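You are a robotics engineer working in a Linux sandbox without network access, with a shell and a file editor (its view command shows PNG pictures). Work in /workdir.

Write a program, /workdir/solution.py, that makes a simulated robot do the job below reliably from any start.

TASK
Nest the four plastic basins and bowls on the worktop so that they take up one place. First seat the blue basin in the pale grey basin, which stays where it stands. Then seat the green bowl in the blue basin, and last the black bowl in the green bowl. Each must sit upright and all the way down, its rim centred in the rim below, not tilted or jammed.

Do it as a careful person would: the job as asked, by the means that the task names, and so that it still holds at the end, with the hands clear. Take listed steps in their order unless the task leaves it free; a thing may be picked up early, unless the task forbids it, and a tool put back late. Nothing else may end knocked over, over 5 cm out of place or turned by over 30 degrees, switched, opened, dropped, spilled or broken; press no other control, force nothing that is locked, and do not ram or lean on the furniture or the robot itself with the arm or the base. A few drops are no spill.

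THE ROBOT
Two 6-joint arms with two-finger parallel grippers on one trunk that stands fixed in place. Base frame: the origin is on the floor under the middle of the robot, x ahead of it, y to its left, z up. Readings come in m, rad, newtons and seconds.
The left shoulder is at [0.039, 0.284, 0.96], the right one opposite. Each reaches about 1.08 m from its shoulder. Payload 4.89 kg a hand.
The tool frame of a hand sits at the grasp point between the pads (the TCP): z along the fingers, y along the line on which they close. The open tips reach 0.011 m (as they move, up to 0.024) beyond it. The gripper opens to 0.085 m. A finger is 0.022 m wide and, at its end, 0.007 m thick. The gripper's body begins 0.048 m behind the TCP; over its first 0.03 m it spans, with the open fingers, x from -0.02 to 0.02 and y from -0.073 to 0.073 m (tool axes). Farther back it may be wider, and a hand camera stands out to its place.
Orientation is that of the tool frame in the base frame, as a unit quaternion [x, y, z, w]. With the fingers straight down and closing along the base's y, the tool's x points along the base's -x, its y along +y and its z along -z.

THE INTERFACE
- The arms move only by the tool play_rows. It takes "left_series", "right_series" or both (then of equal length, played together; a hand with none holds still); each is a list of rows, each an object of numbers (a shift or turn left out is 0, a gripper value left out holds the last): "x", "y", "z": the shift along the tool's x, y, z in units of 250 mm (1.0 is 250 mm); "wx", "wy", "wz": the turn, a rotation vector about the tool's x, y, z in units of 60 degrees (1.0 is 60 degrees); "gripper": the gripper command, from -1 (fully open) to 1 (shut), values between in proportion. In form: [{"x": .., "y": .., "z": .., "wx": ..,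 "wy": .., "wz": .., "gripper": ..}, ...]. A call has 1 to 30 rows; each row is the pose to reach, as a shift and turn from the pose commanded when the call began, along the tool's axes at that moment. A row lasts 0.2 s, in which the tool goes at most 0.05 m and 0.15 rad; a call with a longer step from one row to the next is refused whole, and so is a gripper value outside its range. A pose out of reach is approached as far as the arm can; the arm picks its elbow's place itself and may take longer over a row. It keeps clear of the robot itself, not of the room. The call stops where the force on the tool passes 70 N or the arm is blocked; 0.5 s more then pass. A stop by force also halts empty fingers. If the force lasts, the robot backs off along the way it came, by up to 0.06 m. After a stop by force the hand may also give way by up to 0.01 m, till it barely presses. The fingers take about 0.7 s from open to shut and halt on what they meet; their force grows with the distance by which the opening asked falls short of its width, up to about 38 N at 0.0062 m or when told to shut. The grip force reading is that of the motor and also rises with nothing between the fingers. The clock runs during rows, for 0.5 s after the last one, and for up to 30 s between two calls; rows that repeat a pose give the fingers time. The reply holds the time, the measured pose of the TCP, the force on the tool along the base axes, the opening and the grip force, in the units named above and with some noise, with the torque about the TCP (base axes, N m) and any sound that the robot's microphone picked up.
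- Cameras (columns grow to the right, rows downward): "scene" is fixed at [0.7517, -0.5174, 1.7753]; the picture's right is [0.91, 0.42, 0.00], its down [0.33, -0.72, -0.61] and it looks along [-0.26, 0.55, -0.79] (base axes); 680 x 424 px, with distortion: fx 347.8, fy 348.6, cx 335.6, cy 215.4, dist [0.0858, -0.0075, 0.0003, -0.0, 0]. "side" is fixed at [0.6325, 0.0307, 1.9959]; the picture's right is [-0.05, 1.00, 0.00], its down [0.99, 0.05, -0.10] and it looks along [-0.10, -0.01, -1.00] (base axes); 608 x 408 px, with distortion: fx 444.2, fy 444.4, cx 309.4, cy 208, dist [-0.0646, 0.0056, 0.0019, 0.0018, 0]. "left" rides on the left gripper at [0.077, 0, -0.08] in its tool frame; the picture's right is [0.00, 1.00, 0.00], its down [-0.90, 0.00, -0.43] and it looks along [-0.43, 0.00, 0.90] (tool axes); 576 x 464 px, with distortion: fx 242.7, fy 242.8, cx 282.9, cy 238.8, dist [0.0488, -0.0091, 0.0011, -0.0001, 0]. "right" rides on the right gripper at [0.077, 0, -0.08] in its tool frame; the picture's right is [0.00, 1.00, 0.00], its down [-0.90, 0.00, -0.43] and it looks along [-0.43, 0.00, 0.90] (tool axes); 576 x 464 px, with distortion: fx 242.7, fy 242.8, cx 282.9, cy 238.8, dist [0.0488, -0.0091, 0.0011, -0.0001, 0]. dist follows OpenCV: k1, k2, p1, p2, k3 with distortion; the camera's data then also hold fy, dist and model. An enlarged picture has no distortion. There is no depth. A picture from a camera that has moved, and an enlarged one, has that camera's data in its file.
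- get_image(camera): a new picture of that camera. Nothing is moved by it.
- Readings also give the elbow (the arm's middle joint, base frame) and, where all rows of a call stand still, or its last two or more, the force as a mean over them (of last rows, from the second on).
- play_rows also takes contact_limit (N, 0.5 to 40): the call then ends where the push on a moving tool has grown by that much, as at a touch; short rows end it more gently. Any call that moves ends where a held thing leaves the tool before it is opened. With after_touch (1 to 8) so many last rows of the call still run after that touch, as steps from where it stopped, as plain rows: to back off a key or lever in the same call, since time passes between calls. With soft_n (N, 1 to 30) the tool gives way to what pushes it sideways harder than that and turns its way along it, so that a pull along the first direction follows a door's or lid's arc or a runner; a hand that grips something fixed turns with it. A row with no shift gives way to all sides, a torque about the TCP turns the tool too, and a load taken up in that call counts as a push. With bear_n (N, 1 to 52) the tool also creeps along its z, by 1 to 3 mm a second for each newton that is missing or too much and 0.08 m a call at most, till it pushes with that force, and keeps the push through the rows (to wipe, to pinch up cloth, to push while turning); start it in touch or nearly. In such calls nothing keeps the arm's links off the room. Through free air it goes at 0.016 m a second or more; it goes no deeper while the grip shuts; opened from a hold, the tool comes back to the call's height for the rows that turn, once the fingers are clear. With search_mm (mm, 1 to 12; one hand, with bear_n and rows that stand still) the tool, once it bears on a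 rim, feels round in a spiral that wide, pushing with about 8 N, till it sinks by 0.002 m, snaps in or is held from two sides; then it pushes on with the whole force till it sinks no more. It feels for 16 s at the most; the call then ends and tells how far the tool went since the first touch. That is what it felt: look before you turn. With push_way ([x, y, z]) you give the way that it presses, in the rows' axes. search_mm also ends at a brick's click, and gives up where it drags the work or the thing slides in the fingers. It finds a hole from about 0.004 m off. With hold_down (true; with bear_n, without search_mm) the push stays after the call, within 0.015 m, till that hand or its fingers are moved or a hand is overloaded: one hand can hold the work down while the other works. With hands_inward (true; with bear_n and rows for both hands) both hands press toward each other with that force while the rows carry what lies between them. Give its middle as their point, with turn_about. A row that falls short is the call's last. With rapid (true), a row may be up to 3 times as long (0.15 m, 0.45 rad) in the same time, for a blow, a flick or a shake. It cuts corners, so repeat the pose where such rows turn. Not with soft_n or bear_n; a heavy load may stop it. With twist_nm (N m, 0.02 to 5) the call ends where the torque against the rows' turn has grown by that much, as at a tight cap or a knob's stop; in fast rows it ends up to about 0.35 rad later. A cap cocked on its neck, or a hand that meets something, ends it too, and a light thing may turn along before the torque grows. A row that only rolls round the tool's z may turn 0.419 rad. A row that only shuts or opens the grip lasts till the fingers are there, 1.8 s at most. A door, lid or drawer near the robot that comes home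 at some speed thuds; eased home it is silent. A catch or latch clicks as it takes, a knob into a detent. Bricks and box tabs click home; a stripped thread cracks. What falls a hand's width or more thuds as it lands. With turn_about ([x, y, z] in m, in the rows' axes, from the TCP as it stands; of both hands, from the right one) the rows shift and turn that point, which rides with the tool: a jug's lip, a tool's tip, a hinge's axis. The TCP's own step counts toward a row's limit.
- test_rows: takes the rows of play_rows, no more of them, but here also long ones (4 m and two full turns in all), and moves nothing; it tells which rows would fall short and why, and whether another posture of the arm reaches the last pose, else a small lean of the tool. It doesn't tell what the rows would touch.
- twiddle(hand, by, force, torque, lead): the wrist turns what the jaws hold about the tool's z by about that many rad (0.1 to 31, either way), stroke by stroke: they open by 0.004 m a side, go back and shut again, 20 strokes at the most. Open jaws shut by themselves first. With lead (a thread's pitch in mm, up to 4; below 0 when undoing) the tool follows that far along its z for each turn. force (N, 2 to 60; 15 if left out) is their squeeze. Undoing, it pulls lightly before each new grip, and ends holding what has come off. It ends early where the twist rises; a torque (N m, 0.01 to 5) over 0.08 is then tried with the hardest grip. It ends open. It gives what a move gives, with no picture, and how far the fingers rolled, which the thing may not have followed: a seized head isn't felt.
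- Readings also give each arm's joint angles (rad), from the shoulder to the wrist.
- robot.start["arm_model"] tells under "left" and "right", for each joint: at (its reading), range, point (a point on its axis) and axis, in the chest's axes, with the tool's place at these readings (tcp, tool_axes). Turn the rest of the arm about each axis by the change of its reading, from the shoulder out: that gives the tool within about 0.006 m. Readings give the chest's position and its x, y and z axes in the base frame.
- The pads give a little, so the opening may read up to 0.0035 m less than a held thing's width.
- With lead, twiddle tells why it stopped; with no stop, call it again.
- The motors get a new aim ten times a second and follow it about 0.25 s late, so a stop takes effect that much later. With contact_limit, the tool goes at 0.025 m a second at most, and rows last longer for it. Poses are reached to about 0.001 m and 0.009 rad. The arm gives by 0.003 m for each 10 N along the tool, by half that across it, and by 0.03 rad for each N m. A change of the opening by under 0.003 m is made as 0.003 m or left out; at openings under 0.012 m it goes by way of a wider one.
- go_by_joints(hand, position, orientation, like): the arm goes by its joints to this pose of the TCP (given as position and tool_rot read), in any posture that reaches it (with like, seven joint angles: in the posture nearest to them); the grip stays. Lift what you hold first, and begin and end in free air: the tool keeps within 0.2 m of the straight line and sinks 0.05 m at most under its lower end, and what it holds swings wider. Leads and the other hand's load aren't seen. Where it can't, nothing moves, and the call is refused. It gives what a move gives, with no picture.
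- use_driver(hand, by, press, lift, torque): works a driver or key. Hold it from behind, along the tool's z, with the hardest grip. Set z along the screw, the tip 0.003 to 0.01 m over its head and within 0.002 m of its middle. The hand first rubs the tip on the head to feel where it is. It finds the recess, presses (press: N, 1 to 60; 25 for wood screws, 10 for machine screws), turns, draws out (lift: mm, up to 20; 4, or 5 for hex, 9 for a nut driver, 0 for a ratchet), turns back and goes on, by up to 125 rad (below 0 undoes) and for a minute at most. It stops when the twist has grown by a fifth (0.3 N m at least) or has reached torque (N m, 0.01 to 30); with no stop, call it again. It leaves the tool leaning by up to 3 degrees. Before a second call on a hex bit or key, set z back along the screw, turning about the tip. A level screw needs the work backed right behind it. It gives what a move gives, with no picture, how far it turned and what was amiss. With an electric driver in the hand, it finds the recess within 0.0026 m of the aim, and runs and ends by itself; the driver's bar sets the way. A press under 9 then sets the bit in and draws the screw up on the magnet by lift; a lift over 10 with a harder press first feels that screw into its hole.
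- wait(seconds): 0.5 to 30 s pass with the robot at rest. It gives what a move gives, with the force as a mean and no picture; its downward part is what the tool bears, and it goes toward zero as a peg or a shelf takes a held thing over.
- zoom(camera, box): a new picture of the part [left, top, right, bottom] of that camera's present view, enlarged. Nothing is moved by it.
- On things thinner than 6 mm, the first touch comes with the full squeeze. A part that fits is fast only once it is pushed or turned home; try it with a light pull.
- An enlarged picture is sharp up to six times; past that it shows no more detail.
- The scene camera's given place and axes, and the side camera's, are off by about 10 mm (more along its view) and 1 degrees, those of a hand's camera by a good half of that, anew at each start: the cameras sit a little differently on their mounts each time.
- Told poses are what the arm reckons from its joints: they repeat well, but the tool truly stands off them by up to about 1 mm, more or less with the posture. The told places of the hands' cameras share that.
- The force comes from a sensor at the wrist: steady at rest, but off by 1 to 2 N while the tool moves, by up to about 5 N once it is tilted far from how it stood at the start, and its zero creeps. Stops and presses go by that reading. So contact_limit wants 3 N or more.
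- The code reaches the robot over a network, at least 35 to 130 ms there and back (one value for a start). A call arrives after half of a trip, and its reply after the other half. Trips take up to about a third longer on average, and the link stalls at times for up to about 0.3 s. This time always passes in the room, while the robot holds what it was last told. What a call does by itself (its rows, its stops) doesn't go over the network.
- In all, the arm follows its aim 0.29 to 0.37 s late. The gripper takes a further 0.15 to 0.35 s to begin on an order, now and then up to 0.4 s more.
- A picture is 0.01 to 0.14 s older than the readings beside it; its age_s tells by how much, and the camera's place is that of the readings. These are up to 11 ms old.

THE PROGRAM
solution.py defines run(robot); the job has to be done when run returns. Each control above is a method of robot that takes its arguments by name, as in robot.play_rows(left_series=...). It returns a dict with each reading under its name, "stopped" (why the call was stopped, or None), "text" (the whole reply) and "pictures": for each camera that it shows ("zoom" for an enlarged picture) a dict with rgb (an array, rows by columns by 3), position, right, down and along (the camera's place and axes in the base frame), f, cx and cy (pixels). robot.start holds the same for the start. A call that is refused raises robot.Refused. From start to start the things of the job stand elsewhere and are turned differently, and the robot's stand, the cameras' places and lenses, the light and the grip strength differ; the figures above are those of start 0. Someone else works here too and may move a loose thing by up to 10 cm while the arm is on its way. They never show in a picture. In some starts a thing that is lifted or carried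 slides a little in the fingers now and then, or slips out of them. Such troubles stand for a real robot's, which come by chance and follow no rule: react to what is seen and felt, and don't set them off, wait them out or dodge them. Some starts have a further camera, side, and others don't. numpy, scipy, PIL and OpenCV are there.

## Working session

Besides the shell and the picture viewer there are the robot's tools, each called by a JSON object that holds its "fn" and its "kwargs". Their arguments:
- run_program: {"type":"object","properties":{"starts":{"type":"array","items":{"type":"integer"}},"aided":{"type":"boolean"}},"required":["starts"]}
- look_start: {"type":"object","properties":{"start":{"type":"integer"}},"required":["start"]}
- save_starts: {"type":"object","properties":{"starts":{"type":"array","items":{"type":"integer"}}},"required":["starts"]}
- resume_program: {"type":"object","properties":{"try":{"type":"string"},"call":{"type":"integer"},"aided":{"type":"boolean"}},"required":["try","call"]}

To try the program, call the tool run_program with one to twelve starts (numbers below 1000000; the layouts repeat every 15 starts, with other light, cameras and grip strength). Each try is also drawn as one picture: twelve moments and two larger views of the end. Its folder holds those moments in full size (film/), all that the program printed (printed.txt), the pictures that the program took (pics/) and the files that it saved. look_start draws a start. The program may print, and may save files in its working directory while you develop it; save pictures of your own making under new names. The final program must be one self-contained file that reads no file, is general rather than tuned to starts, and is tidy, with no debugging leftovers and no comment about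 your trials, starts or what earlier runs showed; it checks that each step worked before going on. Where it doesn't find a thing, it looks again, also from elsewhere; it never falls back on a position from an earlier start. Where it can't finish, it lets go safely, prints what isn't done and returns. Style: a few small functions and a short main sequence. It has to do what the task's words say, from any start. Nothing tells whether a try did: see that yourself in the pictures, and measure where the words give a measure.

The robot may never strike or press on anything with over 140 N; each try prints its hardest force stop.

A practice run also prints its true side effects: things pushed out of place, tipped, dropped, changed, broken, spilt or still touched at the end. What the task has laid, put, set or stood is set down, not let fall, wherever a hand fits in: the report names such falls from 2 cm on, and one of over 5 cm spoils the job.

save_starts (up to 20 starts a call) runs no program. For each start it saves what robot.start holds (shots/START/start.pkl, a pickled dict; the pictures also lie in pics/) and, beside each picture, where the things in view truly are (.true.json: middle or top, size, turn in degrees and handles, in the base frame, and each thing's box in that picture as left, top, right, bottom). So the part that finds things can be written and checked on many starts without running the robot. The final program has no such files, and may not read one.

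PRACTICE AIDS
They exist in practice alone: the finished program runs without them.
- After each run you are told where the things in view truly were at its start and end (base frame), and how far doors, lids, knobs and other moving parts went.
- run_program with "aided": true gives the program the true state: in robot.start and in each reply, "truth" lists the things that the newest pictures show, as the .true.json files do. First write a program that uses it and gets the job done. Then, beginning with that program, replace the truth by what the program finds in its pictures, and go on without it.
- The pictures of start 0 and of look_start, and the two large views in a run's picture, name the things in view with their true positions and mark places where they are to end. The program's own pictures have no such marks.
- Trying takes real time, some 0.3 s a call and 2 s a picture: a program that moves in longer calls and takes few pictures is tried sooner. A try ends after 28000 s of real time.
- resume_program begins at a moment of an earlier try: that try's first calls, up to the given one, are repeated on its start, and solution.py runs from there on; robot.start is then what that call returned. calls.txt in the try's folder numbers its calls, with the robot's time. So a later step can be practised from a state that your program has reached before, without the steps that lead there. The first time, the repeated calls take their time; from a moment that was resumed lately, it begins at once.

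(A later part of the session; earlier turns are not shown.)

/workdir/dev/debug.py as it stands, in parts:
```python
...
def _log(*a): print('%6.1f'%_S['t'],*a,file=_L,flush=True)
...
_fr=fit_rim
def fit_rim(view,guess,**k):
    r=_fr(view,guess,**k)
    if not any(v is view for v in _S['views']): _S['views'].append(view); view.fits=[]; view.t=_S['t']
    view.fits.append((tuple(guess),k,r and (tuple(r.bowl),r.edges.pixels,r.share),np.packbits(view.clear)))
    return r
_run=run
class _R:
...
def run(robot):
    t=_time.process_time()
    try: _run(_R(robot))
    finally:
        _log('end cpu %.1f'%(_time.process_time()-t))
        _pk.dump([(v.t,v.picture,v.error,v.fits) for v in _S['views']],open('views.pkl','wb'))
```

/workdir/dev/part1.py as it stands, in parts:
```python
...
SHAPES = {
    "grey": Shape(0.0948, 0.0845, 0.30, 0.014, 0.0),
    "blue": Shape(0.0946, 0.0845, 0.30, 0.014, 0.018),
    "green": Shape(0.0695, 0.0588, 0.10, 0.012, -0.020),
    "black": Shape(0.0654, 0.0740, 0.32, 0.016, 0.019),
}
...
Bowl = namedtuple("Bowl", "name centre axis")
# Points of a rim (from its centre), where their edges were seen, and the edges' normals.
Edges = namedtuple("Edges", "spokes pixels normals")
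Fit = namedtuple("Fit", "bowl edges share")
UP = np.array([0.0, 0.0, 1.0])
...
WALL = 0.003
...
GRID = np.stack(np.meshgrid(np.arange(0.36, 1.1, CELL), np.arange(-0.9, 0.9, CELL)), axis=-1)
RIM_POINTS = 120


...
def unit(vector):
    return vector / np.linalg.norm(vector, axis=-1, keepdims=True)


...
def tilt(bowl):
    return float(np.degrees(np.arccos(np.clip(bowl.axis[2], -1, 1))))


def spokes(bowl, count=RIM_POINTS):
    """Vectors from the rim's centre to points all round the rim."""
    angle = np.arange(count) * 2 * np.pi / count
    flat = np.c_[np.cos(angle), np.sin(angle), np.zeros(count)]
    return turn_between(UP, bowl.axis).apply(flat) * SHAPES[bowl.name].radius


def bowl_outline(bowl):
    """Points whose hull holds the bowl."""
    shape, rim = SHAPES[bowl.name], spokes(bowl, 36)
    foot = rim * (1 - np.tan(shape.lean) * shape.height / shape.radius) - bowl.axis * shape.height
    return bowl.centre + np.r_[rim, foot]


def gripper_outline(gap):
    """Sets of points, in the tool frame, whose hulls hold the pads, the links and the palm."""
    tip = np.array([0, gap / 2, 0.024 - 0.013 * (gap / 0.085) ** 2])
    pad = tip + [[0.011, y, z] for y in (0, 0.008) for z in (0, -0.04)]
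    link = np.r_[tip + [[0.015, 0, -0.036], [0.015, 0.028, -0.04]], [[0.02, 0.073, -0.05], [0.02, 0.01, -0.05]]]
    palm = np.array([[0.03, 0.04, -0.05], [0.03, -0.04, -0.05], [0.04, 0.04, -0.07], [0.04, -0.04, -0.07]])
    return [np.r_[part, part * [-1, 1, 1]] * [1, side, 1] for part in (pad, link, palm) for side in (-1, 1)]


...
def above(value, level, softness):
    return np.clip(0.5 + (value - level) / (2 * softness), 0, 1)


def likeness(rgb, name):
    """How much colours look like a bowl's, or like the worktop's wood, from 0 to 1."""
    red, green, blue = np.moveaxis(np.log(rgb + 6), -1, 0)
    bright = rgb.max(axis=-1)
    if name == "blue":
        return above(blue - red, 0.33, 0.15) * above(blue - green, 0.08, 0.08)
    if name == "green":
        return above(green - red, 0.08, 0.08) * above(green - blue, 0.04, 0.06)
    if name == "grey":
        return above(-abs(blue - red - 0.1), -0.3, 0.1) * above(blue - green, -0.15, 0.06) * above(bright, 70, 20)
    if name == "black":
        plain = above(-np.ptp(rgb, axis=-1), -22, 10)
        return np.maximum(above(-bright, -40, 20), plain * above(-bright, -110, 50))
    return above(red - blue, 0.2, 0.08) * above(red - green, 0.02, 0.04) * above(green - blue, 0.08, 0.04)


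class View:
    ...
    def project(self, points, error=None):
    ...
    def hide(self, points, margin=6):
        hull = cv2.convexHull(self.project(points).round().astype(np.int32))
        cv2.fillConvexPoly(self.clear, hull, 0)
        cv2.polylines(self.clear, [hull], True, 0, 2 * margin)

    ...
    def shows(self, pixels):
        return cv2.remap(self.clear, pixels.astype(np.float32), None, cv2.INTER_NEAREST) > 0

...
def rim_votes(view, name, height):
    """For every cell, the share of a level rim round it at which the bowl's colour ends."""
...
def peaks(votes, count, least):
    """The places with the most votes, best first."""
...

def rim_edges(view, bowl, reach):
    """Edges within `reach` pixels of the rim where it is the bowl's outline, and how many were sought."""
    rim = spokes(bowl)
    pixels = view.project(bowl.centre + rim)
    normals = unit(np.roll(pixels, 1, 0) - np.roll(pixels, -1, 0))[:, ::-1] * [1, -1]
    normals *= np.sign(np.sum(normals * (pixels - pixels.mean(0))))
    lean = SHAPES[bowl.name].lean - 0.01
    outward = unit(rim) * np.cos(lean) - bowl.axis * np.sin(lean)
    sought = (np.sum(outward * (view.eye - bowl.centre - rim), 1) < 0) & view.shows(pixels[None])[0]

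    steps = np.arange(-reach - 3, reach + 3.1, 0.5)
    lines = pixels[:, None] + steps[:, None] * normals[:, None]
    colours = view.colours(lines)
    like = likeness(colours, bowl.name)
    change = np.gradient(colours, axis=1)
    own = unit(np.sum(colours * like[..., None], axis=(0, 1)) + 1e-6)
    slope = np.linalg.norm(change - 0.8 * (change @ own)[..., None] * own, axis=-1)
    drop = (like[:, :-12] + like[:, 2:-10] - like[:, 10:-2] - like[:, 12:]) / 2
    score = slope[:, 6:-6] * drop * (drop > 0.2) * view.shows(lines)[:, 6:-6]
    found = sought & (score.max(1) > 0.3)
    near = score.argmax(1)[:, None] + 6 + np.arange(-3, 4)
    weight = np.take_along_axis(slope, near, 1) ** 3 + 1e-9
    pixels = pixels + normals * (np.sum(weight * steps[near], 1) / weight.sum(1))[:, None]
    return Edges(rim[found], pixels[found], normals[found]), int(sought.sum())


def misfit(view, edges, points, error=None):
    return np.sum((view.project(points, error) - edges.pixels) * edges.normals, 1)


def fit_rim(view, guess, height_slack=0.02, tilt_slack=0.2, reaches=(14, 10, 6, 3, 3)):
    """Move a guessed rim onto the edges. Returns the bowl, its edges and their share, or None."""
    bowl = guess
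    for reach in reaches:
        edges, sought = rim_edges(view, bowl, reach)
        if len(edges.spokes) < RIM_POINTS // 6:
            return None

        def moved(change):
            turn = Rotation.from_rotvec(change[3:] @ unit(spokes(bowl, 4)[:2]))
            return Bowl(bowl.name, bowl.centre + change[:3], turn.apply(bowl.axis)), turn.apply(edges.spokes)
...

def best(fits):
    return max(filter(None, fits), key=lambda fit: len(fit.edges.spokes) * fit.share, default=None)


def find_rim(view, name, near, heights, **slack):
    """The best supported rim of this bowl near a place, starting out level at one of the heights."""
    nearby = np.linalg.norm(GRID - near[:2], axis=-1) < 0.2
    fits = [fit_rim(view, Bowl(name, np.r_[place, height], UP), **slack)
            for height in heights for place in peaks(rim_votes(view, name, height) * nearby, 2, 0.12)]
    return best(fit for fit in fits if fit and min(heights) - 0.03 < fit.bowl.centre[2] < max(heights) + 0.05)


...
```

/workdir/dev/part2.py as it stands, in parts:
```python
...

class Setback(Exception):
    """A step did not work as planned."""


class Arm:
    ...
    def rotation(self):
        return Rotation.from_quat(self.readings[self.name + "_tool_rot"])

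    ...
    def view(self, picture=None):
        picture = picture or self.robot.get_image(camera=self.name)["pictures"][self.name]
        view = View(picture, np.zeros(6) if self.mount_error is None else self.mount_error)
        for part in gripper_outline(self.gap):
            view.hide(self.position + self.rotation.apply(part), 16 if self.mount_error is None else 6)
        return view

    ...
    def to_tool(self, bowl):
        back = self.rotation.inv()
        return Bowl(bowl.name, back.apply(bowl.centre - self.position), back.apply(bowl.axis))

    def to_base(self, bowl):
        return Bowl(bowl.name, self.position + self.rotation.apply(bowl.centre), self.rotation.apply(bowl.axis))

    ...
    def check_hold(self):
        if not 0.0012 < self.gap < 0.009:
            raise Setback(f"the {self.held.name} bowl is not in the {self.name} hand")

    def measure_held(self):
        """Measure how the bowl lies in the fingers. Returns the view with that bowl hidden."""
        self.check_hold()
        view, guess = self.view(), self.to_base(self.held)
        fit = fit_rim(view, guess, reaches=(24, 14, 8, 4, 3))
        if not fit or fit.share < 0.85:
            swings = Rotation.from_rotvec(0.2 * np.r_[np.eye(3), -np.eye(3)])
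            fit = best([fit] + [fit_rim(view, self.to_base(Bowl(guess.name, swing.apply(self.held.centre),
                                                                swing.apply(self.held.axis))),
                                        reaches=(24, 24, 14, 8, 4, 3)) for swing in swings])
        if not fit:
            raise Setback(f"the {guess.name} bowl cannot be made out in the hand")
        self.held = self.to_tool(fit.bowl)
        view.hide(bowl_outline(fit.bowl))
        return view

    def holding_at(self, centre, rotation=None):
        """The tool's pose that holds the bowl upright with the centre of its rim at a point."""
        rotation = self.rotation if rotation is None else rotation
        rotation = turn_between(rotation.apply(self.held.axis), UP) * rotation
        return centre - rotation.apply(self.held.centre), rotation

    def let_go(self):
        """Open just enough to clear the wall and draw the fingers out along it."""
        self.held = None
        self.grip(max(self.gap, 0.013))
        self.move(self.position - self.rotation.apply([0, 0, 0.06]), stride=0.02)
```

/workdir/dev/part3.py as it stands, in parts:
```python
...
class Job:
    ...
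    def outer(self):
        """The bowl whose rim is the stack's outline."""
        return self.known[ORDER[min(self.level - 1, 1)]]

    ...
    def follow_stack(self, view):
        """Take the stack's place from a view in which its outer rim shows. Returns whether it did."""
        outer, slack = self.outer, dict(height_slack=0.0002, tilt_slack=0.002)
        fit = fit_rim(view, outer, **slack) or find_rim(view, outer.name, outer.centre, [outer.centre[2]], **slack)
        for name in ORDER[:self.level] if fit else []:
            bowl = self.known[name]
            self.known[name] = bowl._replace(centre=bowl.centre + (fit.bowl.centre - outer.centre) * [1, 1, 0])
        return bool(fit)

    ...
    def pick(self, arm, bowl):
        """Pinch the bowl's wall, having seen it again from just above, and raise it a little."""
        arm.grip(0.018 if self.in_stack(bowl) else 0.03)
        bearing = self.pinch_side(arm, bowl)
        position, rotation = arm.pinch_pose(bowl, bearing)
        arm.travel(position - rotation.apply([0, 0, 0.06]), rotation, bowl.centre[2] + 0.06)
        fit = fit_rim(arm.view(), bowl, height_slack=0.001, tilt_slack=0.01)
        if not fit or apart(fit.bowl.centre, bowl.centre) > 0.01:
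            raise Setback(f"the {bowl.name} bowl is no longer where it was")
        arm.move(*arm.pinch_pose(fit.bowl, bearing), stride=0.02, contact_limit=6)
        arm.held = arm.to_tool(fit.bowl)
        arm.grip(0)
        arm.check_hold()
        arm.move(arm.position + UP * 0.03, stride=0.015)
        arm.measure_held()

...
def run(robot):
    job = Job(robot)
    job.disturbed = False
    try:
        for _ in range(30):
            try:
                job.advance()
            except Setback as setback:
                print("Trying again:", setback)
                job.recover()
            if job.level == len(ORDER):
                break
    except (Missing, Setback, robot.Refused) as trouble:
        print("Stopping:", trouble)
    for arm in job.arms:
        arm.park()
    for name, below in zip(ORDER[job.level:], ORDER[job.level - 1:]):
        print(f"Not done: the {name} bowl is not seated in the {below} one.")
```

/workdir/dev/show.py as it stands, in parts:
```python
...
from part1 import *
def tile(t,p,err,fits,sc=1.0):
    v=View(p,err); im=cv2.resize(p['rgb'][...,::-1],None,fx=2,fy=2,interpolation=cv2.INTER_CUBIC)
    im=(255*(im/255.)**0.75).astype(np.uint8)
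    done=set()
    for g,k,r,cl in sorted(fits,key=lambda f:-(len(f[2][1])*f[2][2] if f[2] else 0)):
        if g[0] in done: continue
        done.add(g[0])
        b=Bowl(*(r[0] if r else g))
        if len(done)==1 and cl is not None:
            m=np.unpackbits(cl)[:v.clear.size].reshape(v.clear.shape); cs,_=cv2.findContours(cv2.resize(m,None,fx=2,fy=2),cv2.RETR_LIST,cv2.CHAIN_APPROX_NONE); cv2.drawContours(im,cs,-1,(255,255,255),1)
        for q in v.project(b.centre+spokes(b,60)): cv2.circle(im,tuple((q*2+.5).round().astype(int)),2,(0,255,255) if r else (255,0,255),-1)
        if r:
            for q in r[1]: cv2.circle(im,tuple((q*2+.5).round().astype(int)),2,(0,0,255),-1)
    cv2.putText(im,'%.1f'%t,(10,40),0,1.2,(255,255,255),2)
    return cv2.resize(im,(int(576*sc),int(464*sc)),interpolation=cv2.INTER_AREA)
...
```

View /workdir/dev/m.png

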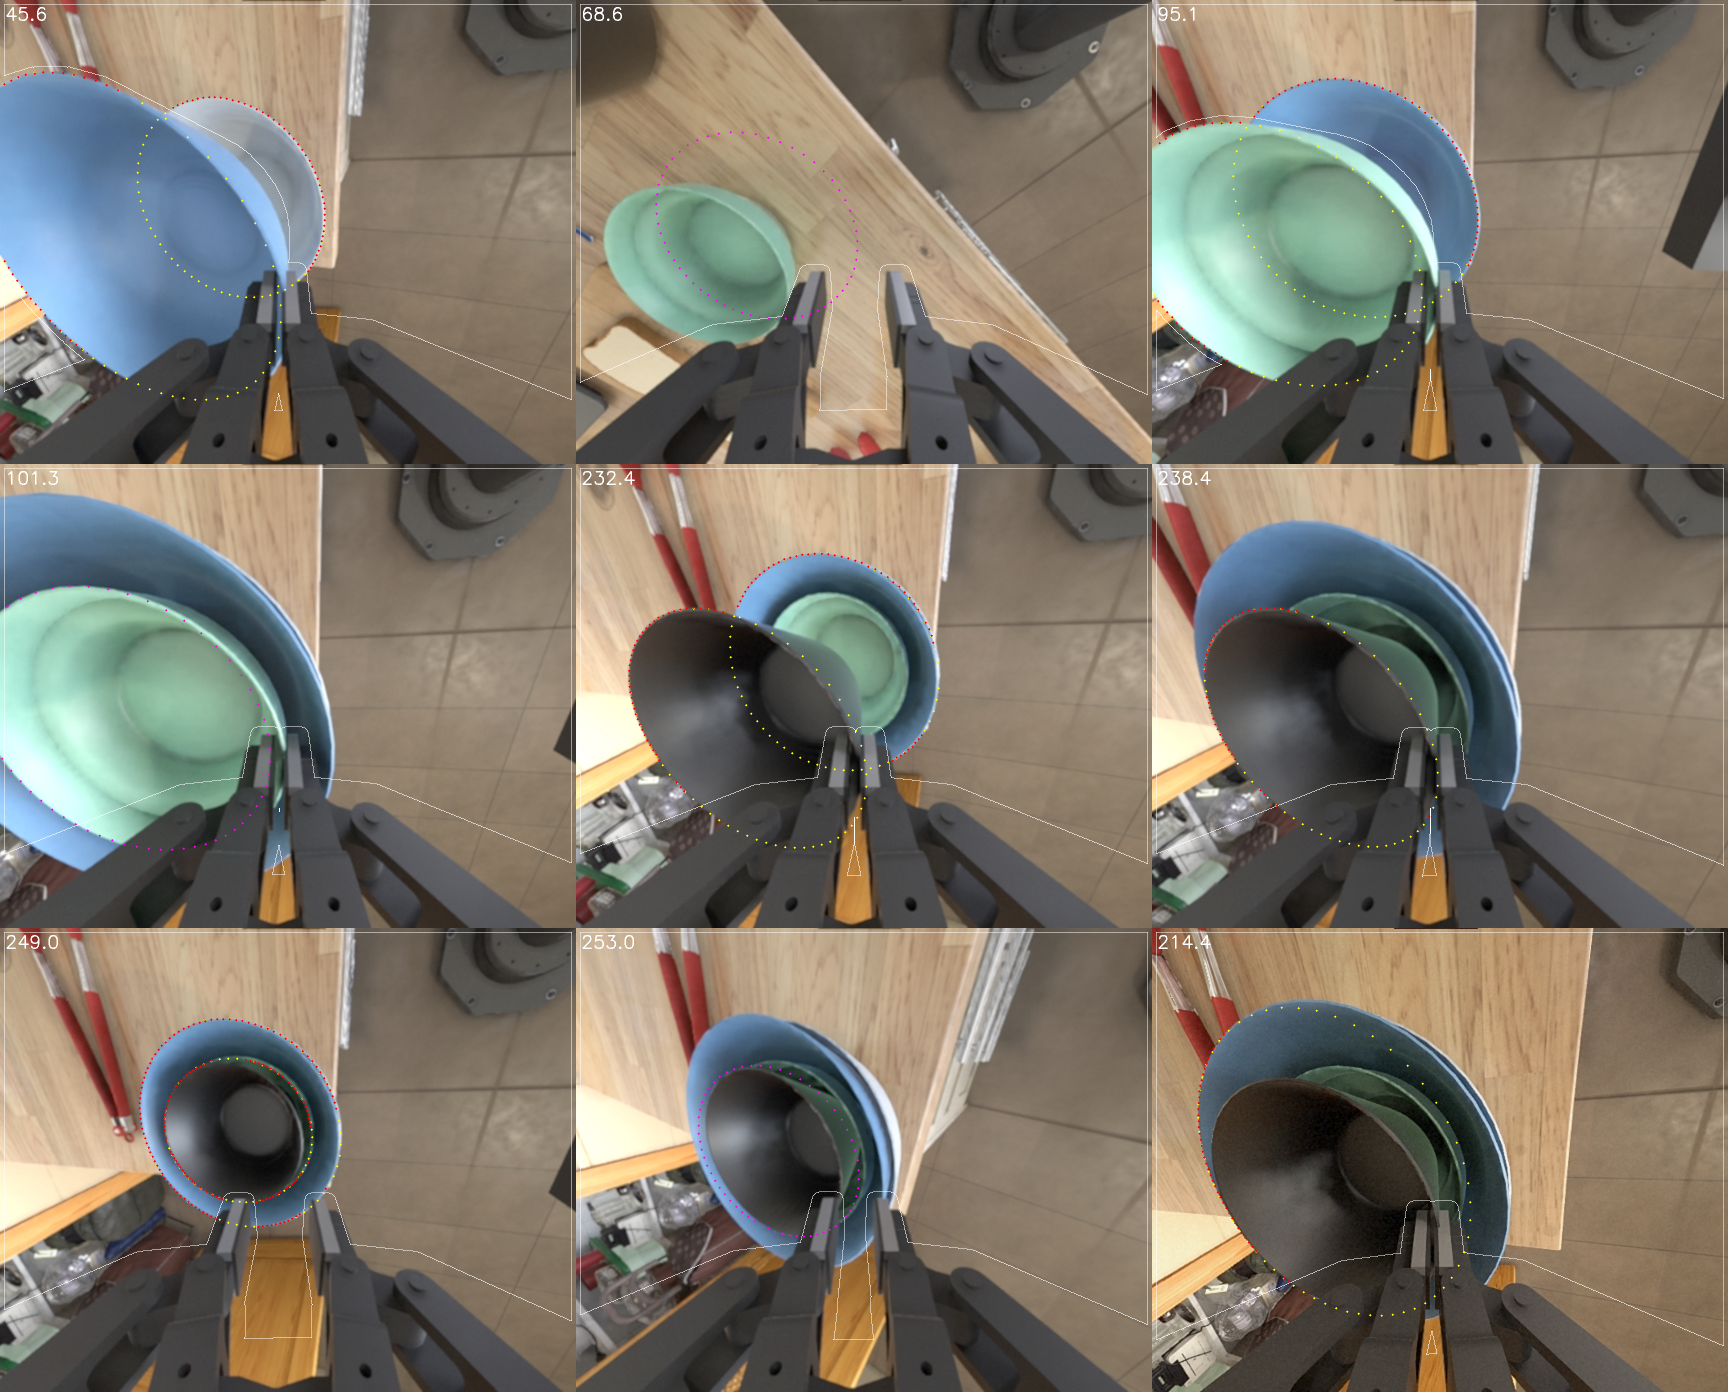

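```bash
cd /workdir/dev; python3 - <<'EOF'
s=open('part1.py').read()
s=s.replace('''        plain = above(-np.ptp(rgb, axis=-1), -22, 10)
        return np.maximum(above(-bright, -40, 20), plain * above(-bright, -110, 50))
''','''        dark = above(-bright, -45, 25)
        sheen = above(-np.ptp(rgb, axis=-1), -24, 10) * above(-bright, -150, 50)
        return (dark + np.maximum(dark, sheen)) / 2 * above(rgb[..., 0] + 3 - 0.9 * rgb[..., 1], 0, 4)
''')
a=s.index('def rim_edges'); b=s.index('def best(')
s=s[:a]+'''def rim_edges(view, bowl, reach):
    """Edges within `reach` pixels of the rim, and at how many points the rim is the bowl's outline.

    On the outline the bowl's colour ends. On the near side, where the outer wall shows
    beyond the rim, only the shading changes; that is trusted once the rim is close.
    """
    rim = spokes(bowl)
    pixels = view.project(bowl.centre + rim)
    normals = unit(np.roll(pixels, 1, 0) - np.roll(pixels, -1, 0))[:, ::-1] * [1, -1]
    normals *= np.sign(np.sum(normals * (pixels - pixels.mean(0))))
    lean = SHAPES[bowl.name].lean - 0.01
    outward = unit(rim) * np.cos(lean) - bowl.axis * np.sin(lean)
    wall_shows = np.sum(outward * unit(view.eye - bowl.centre - rim), 1)
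    shown = view.shows(pixels[None])[0]
    outline, near_side = shown & (wall_shows < 0), shown & (wall_shows > 0.06) & (reach <= 6)

    steps = np.arange(-reach - 3, reach + 3.1, 0.5)
    lines = pixels[:, None] + steps[:, None] * normals[:, None]
    colours = view.colours(lines)
    like, change = likeness(colours, bowl.name), np.gradient(colours, axis=1)
    own = unit(np.sum(colours * like[..., None], axis=(0, 1)) + 1e-6)
    slope = np.linalg.norm(change - 0.8 * outline[:, None, None] * (change @ own)[..., None] * own, axis=-1)
    inside, beyond = (like[:, :-12] + like[:, 2:-10]) / 2, (like[:, 10:-2] + like[:, 12:]) / 2
    gate = np.where(outline[:, None], inside - beyond, np.where(bowl.name == "black", inside, inside * beyond))
    score = slope[:, 6:-6] * gate * (gate > 0.2) * view.shows(lines)[:, 6:-6]
    found = (outline & (score.max(1) > 0.3)) | (near_side & (score.max(1) > 1.0))
    near = score.argmax(1)[:, None] + 6 + np.arange(-3, 4)
    weight = np.take_along_axis(slope, near, 1) ** 3 + 1e-9
    pixels = pixels + normals * (np.sum(weight * steps[near], 1) / weight.sum(1))[:, None]
    return Edges(rim[found], pixels[found], normals[found], outline[found]), int(outline.sum())


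def misfit(view, edges, points, error=None):
    return np.sum((view.project(points, error) - edges.pixels) * edges.normals, 1)


def staying(guess, height_slack=0.02, tilt_slack=0.2):
    """What is known of a resting bowl: about its height and its tilt."""
    return lambda bowl: np.r_[(bowl.centre[2] - guess.centre[2]) / height_slack, (bowl.axis - guess.axis) / tilt_slack]


def fit_rim(view, bowl, prior=None, reaches=(14, 10, 6, 3, 3)):
    """Move a guessed rim onto the edges. None if too little of its outline is found."""
    prior = prior or staying(bowl)
    for reach in reaches:
        edges, sought = rim_edges(view, bowl, reach)
        if edges.outline.sum() < RIM_POINTS // 8:
            return None
        hinges = unit(spokes(bowl, 4)[:2])

        def moved(change):
            turn = Rotation.from_rotvec(change[3:] @ hinges)
            return Bowl(bowl.name, bowl.centre + change[:3], turn.apply(bowl.axis)), turn.apply(edges.spokes)

        def residuals(change):
            trial, rim = moved(change)
            off = misfit(view, edges, trial.centre + rim) * np.where(edges.outline, 1, NW)
            return np.r_[off / (1 + (off / (0.2 * reach)) ** 2) ** 0.35, prior(trial)]

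        bowl, rim = moved(least_squares(residuals, np.zeros(5), x_scale=[1, 1, 1, 10, 10], max_nfev=12).x)
    good = edges.outline & (abs(misfit(view, edges, bowl.centre + rim)) < 1.2)
    if good.sum() < max(RIM_POINTS // 6, 0.65 * sought):
        return None
    return Fit(bowl, Edges(rim[good], *(part[good] for part in edges[1:])), good.sum() / sought)


'''+s[b:]
s=s.replace('"spokes pixels normals")','"spokes pixels normals outline")')
s=s.replace("RIM_POINTS = 120","RIM_POINTS = 120\nNW = 0.4")
s=s.replace('''    fits = [fit_rim(view, Bowl(name, np.r_[place, height], UP), **slack)
            for height in heights for place in peaks(rim_votes(view, name, height) * nearby, 2, 0.12)]
''','''    guesses = [Bowl(name, np.r_[place, height], UP)
               for height in heights for place in peaks(rim_votes(view, name, height) * nearby, 2, 0.12)]
    fits = [fit_rim(view, guess, staying(guess, **slack)) for guess in guesses]
''')
s=s.replace("[[0.02, 0.073, -0.05], [0.02, 0.01, -0.05]]","[[0.014, 0.06, -0.055], [0.02, 0.01, -0.055]]").replace("[0.015, 0.028, -0.04]","[0.015, 0.022, -0.042]")
open('part1.py','w').write(s)
s=open('part2.py').read()
a=s.index('    def measure_held'); b=s.index('    def holding_at')
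s=s[:a]+'''    def measure_held(self):
        """Measure how the bowl lies in the fingers. Returns the view with that bowl hidden."""
        self.check_hold()
        view, (name, centre, axis) = self.view(), self.held
        back, here = self.rotation.inv().as_matrix(), self.position

        def pinched(bowl):
            """The wall passes between the pads, about parallel to them."""
            middle, opening = back @ (bowl.centre - here), back @ bowl.axis
            outward = unit(middle @ opening * opening - middle)
            rim = middle + outward * (SHAPES[name].radius - WALL / 2)
            return np.r_[rim[1] / PS, (opening - axis) / 0.05]

        def fit_from(swing, reaches):
            guess = self.to_base(Bowl(name, swing.apply(centre), swing.apply(axis)))
            return fit_rim(view, guess, pinched, reaches)

        fit = fit_from(Rotation.identity(), (10, 6, 6, 3, 3))
        if not fit or fit.share < 0.85:
            swings = Rotation.from_rotvec(0.15 * np.r_[np.zeros((1, 3)), np.eye(3), -np.eye(3)])
            fit = best([fit] + [fit_from(swing, (24, 14, 10, 6, 6, 3, 3)) for swing in swings])
        if not fit:
            raise Setback(f"the {name} bowl cannot be made out in the hand")
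        self.held = self.to_tool(fit.bowl)
        view.hide(bowl_outline(fit.bowl))
        return view

'''+s[b:]
s=s.replace("class Setback","PS = 0.0004\n\n\nclass Setback").replace("max(self.gap, 0.013)","max(self.gap, 0.008)")
open('part2.py','w').write(s)
s=open('part3.py').read()
s=s.replace("fit = fit_rim(view, outer, **slack) or find_rim(view, outer.name, outer.centre, [outer.centre[2]], **slack)","fit = (fit_rim(view, outer, staying(outer, **slack))\n               or find_rim(view, outer.name, outer.centre, [outer.centre[2]], **slack))")
s=s.replace("fit_rim(arm.view(), bowl, height_slack=0.001, tilt_slack=0.01)","fit_rim(arm.view(), bowl, staying(bowl, 0.001, 0.01))")
s=s.replace("range(30)","range(14)")
open('part3.py','w').write(s)
s=open('debug.py').read()
s=s.replace("def fit_rim(view,guess,**k):\n    r=_fr(view,guess,**k)","def fit_rim(view,guess,*a,**k):\n    r=_fr(view,guess,*a,**k)")
s=s.replace("view.fits.append((tuple(guess),k,","view.fits.append((tuple(guess),None,")
s=s.replace("_run=run","""_av=Arm.view
def _view(s,picture=None):
    v=_av(s,picture); v.meta=dict(hand=s.name,pos=s.position,quat=s.rotation.as_quat(),gap=s.gap,held=s.held and tuple(s.held),truth=_S['truth']); return v
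Arm.view=_view
_run=run""").replace("(v.t,v.picture,v.error,v.fits) for","(v.t,v.picture,v.error,v.fits,v.meta) for")
s=s.replace("    t=_time.process_time()\n","    t=_time.process_time()\n    globals()['print']=lambda *a,**k: __import__('builtins').print(*a,**k) if k else (_log('>>',*a),__import__('builtins').print(' '.join(map(str,a))[:110]))\n")
open('debug.py','w').write(s)
s=open('show.py').read()
s=s.replace("def tile(t,p,err,fits,sc=1.0)","def tile(t,p,err,fits,meta=None,sc=1.0)")
open('show.py','w').write(s)
EOF
cat part1.py part2.py part3.py debug.py > ../solution.py; python3 -m py_compile ../solution.py
```

```text
(no output)
```

{"fn": "run_program", "kwargs": {"starts": [0,5,52,44], "aided": true}}

```text
start 0: the program ran to its end; ended at 319 s after 183 calls; force stops 0; side effects: none; picture: runs/008_start0/film.png
truly, at the start (base frame, m): mixing basin middle [0.623, 0.122, 0.943], turned 104.0 degrees; mixing basin top [0.602, 0.39, 0.904], turned 145.0 degrees; plastic bowl middle [0.608, -0.12, 0.93], turned -77.0 degrees; mixing basin top [0.623, 0.122, 0.904], turned 104.0 degrees; plastic bowl middle [0.594, -0.3, 0.938], turned 88.0 degrees; mint bowl top [0.608, -0.12, 0.904], turned -77.0 degrees; mixing basin middle [0.602, 0.39, 0.943], turned 145.0 degrees; tongs middle [0.825, 0.285, 0.915], turned -87.0 degrees
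truly, at the end (base frame, m): mixing basin middle [0.602, 0.391, 0.962], turned 133.0 degrees; mixing basin top [0.601, 0.391, 0.904], turned 145.0 degrees; plastic bowl middle [0.602, 0.39, 0.955], turned -38.0 degrees; mixing basin top [0.602, 0.391, 0.923], turned 133.0 degrees; plastic bowl middle [0.622, 0.123, 0.938], turned 99.0 degrees; mint bowl top [0.602, 0.389, 0.929], turned -38.0 degrees; mixing basin middle [0.601, 0.391, 0.943], turned 145.0 degrees
truly, parts that move: top left kitchen bench drawer slides from 0 (shut) to 635 (open) mm: 0 at the start, 0 to 0 on the way, 0 at the end; second left kitchen bench drawer slides from 0 (shut) to 635 (open) mm: 0 at the start, 0 to 0 on the way, 0 at the end
The blue bowl is seated.
The blue bowl is seated.
The green bowl is seated.
Trying again: the left arm did not arrive: stopped in row 4 (left hand): the force on the tool changed by as m
Trying again: the left arm did not arrive: stopped in row 4 (left hand): the force on the tool changed by as m
Trying again: the left arm did not arrive: stopped in row 4 (left hand): the force on the tool changed by as m
Trying again: the black bowl cannot be made out in the hand
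Not done: the black bowl is not seated in the green one.

start 5: the program ran to its end; ended at 230 s after 123 calls; force stops 0; side effects: none; picture: runs/008_start5/film.png
truly, at the start (base frame, m): mixing basin middle [0.718, 0.041, 0.943], turned 110.0 degrees; mixing basin top [0.748, 0.334, 0.904], turned 22.0 degrees; plastic bowl middle [0.709, -0.371, 0.93], turned -42.0 degrees; mixing basin top [0.718, 0.041, 0.904], turned 110.0 degrees; plastic bowl middle [0.768, -0.575, 0.938], turned 89.0 degrees; mint bowl top [0.709, -0.371, 0.904], turned -42.0 degrees
truly, at the end (base frame, m): mixing basin middle [0.743, 0.335, 0.962], turned 129.0 degrees; mixing basin top [0.743, 0.336, 0.904], turned 23.0 degrees; plastic bowl middle [0.744, 0.335, 0.955], turned 8.0 degrees; mixing basin top [0.743, 0.335, 0.923], turned 129.0 degrees; plastic bowl middle [0.741, 0.336, 0.967], turned 159.0 degrees; mint bowl top [0.744, 0.335, 0.929], turned 8.0 degrees
truly, parts that move: top left kitchen bench drawer slides from 0 (shut) to 635 (open) mm: 0 at the start, 0 to 0 on the way, 0 at the end; second left kitchen bench drawer slides from 0 (shut) to 635 (open) mm: 0 at the start, 0 to 0 on the way, 0 at the end; left hot plate heat dial turns from 210 (shut) to 0 (open) degrees: 210 at the start, 210 to 210 on the way, 210 at the end; kettle switch turns from 0 (shut) to 14 (open) degrees: 0 at the start, 0 to 0 on the way, 0 at the end; top right kitchen bench drawer slides from 0 (shut) to 635 (open) mm: 0 at the start, 0 to 0 on the way, 0 at the end
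The blue bowl is seated.
The green bowl is seated.
The black bowl is seated.

start 52: the program ran to its end; ended at 400 s after 246 calls; force stops 0; side effects: none; picture: runs/008_start52/film.png
truly, at the start (base frame, m): mixing basin middle [0.604, 0.044, 0.943], turned -167.0 degrees; mixing basin top [0.635, 0.309, 0.904], turned 178.0 degrees; plastic bowl middle [0.62, -0.308, 0.93], turned 161.0 degrees; mixing basin top [0.604, 0.044, 0.904], turned -167.0 degrees; plastic bowl middle [0.571, -0.523, 0.938], turned 101.0 degrees; mint bowl top [0.62, -0.308, 0.904], turned 161.0 degrees; teaspoon middle [0.785, -0.36, 0.907], turned -88.0 degrees
truly, at the end (base frame, m): mixing basin middle [0.635, 0.309, 0.953], turned -147.0 degrees; mixing basin top [0.635, 0.309, 0.904], turned -177.0 degrees; plastic bowl middle [0.62, -0.308, 0.93], turned 161.0 degrees; mixing basin top [0.635, 0.309, 0.914], turned -147.0 degrees; plastic bowl middle [0.571, -0.523, 0.938], turned 101.0 degrees; mint bowl top [0.62, -0.308, 0.904], turned 161.0 degrees; mixing basin middle [0.635, 0.309, 0.943], turned -177.0 degrees
truly, parts that move: top left kitchen bench drawer slides from 0 (shut) to 635 (open) mm: 0 at the start, 0 to 0 on the way, 0 at the end
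Trying again: the stack is no longer where it was
Trying again: the stack is no longer where it was
Trying again: the blue bowl cannot be made out in the hand
Trying again: the stack is no longer where it was
Trying again: the stack is no longer where it was
Trying again: the stack is no longer where it was
Not done: the blue bowl is not seated in the grey one.
Not done: the green bowl is not seated in the blue one.
Not done: the black bowl is not seated in the green one.

start 44: the program ran to its end; ended at 231 s after 123 calls; force stops 0; side effects: none; picture: runs/008_start44/film.png
truly, at the start (base frame, m): mixing basin middle [0.723, 0.123, 0.943], turned -36.0 degrees; mixing basin top [0.729, 0.415, 0.904], turned -95.0 degrees; plastic bowl middle [0.748, -0.171, 0.93], turned 58.0 degrees; mixing basin top [0.723, 0.123, 0.904], turned -36.0 degrees; plastic bowl middle [0.683, -0.486, 0.938], turned 157.0 degrees; mint bowl top [0.748, -0.171, 0.904], turned 58.0 degrees
truly, at the end (base frame, m): mixing basin middle [0.723, 0.416, 0.961], turned -15.0 degrees; mixing basin top [0.722, 0.416, 0.904], turned -96.0 degrees; plastic bowl middle [0.723, 0.416, 0.954], turned 104.0 degrees; mixing basin top [0.723, 0.415, 0.922], turned -15.0 degrees; plastic bowl middle [0.721, 0.415, 0.966], turned -135.0 degrees; mint bowl top [0.724, 0.415, 0.928], turned 104.0 degrees
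truly, parts that move: top left kitchen bench drawer slides from 0 (shut) to 635 (open) mm: 0 at the start, 0 to 0 on the way, 0 at the end; kitchen scale tare button slides from 0 (shut) to 2 (open) mm: -0 at the start, -0 to -0 on the way, -0 at the end
The blue bowl is seated.
The green bowl is seated.
The black bowl is seated.
```

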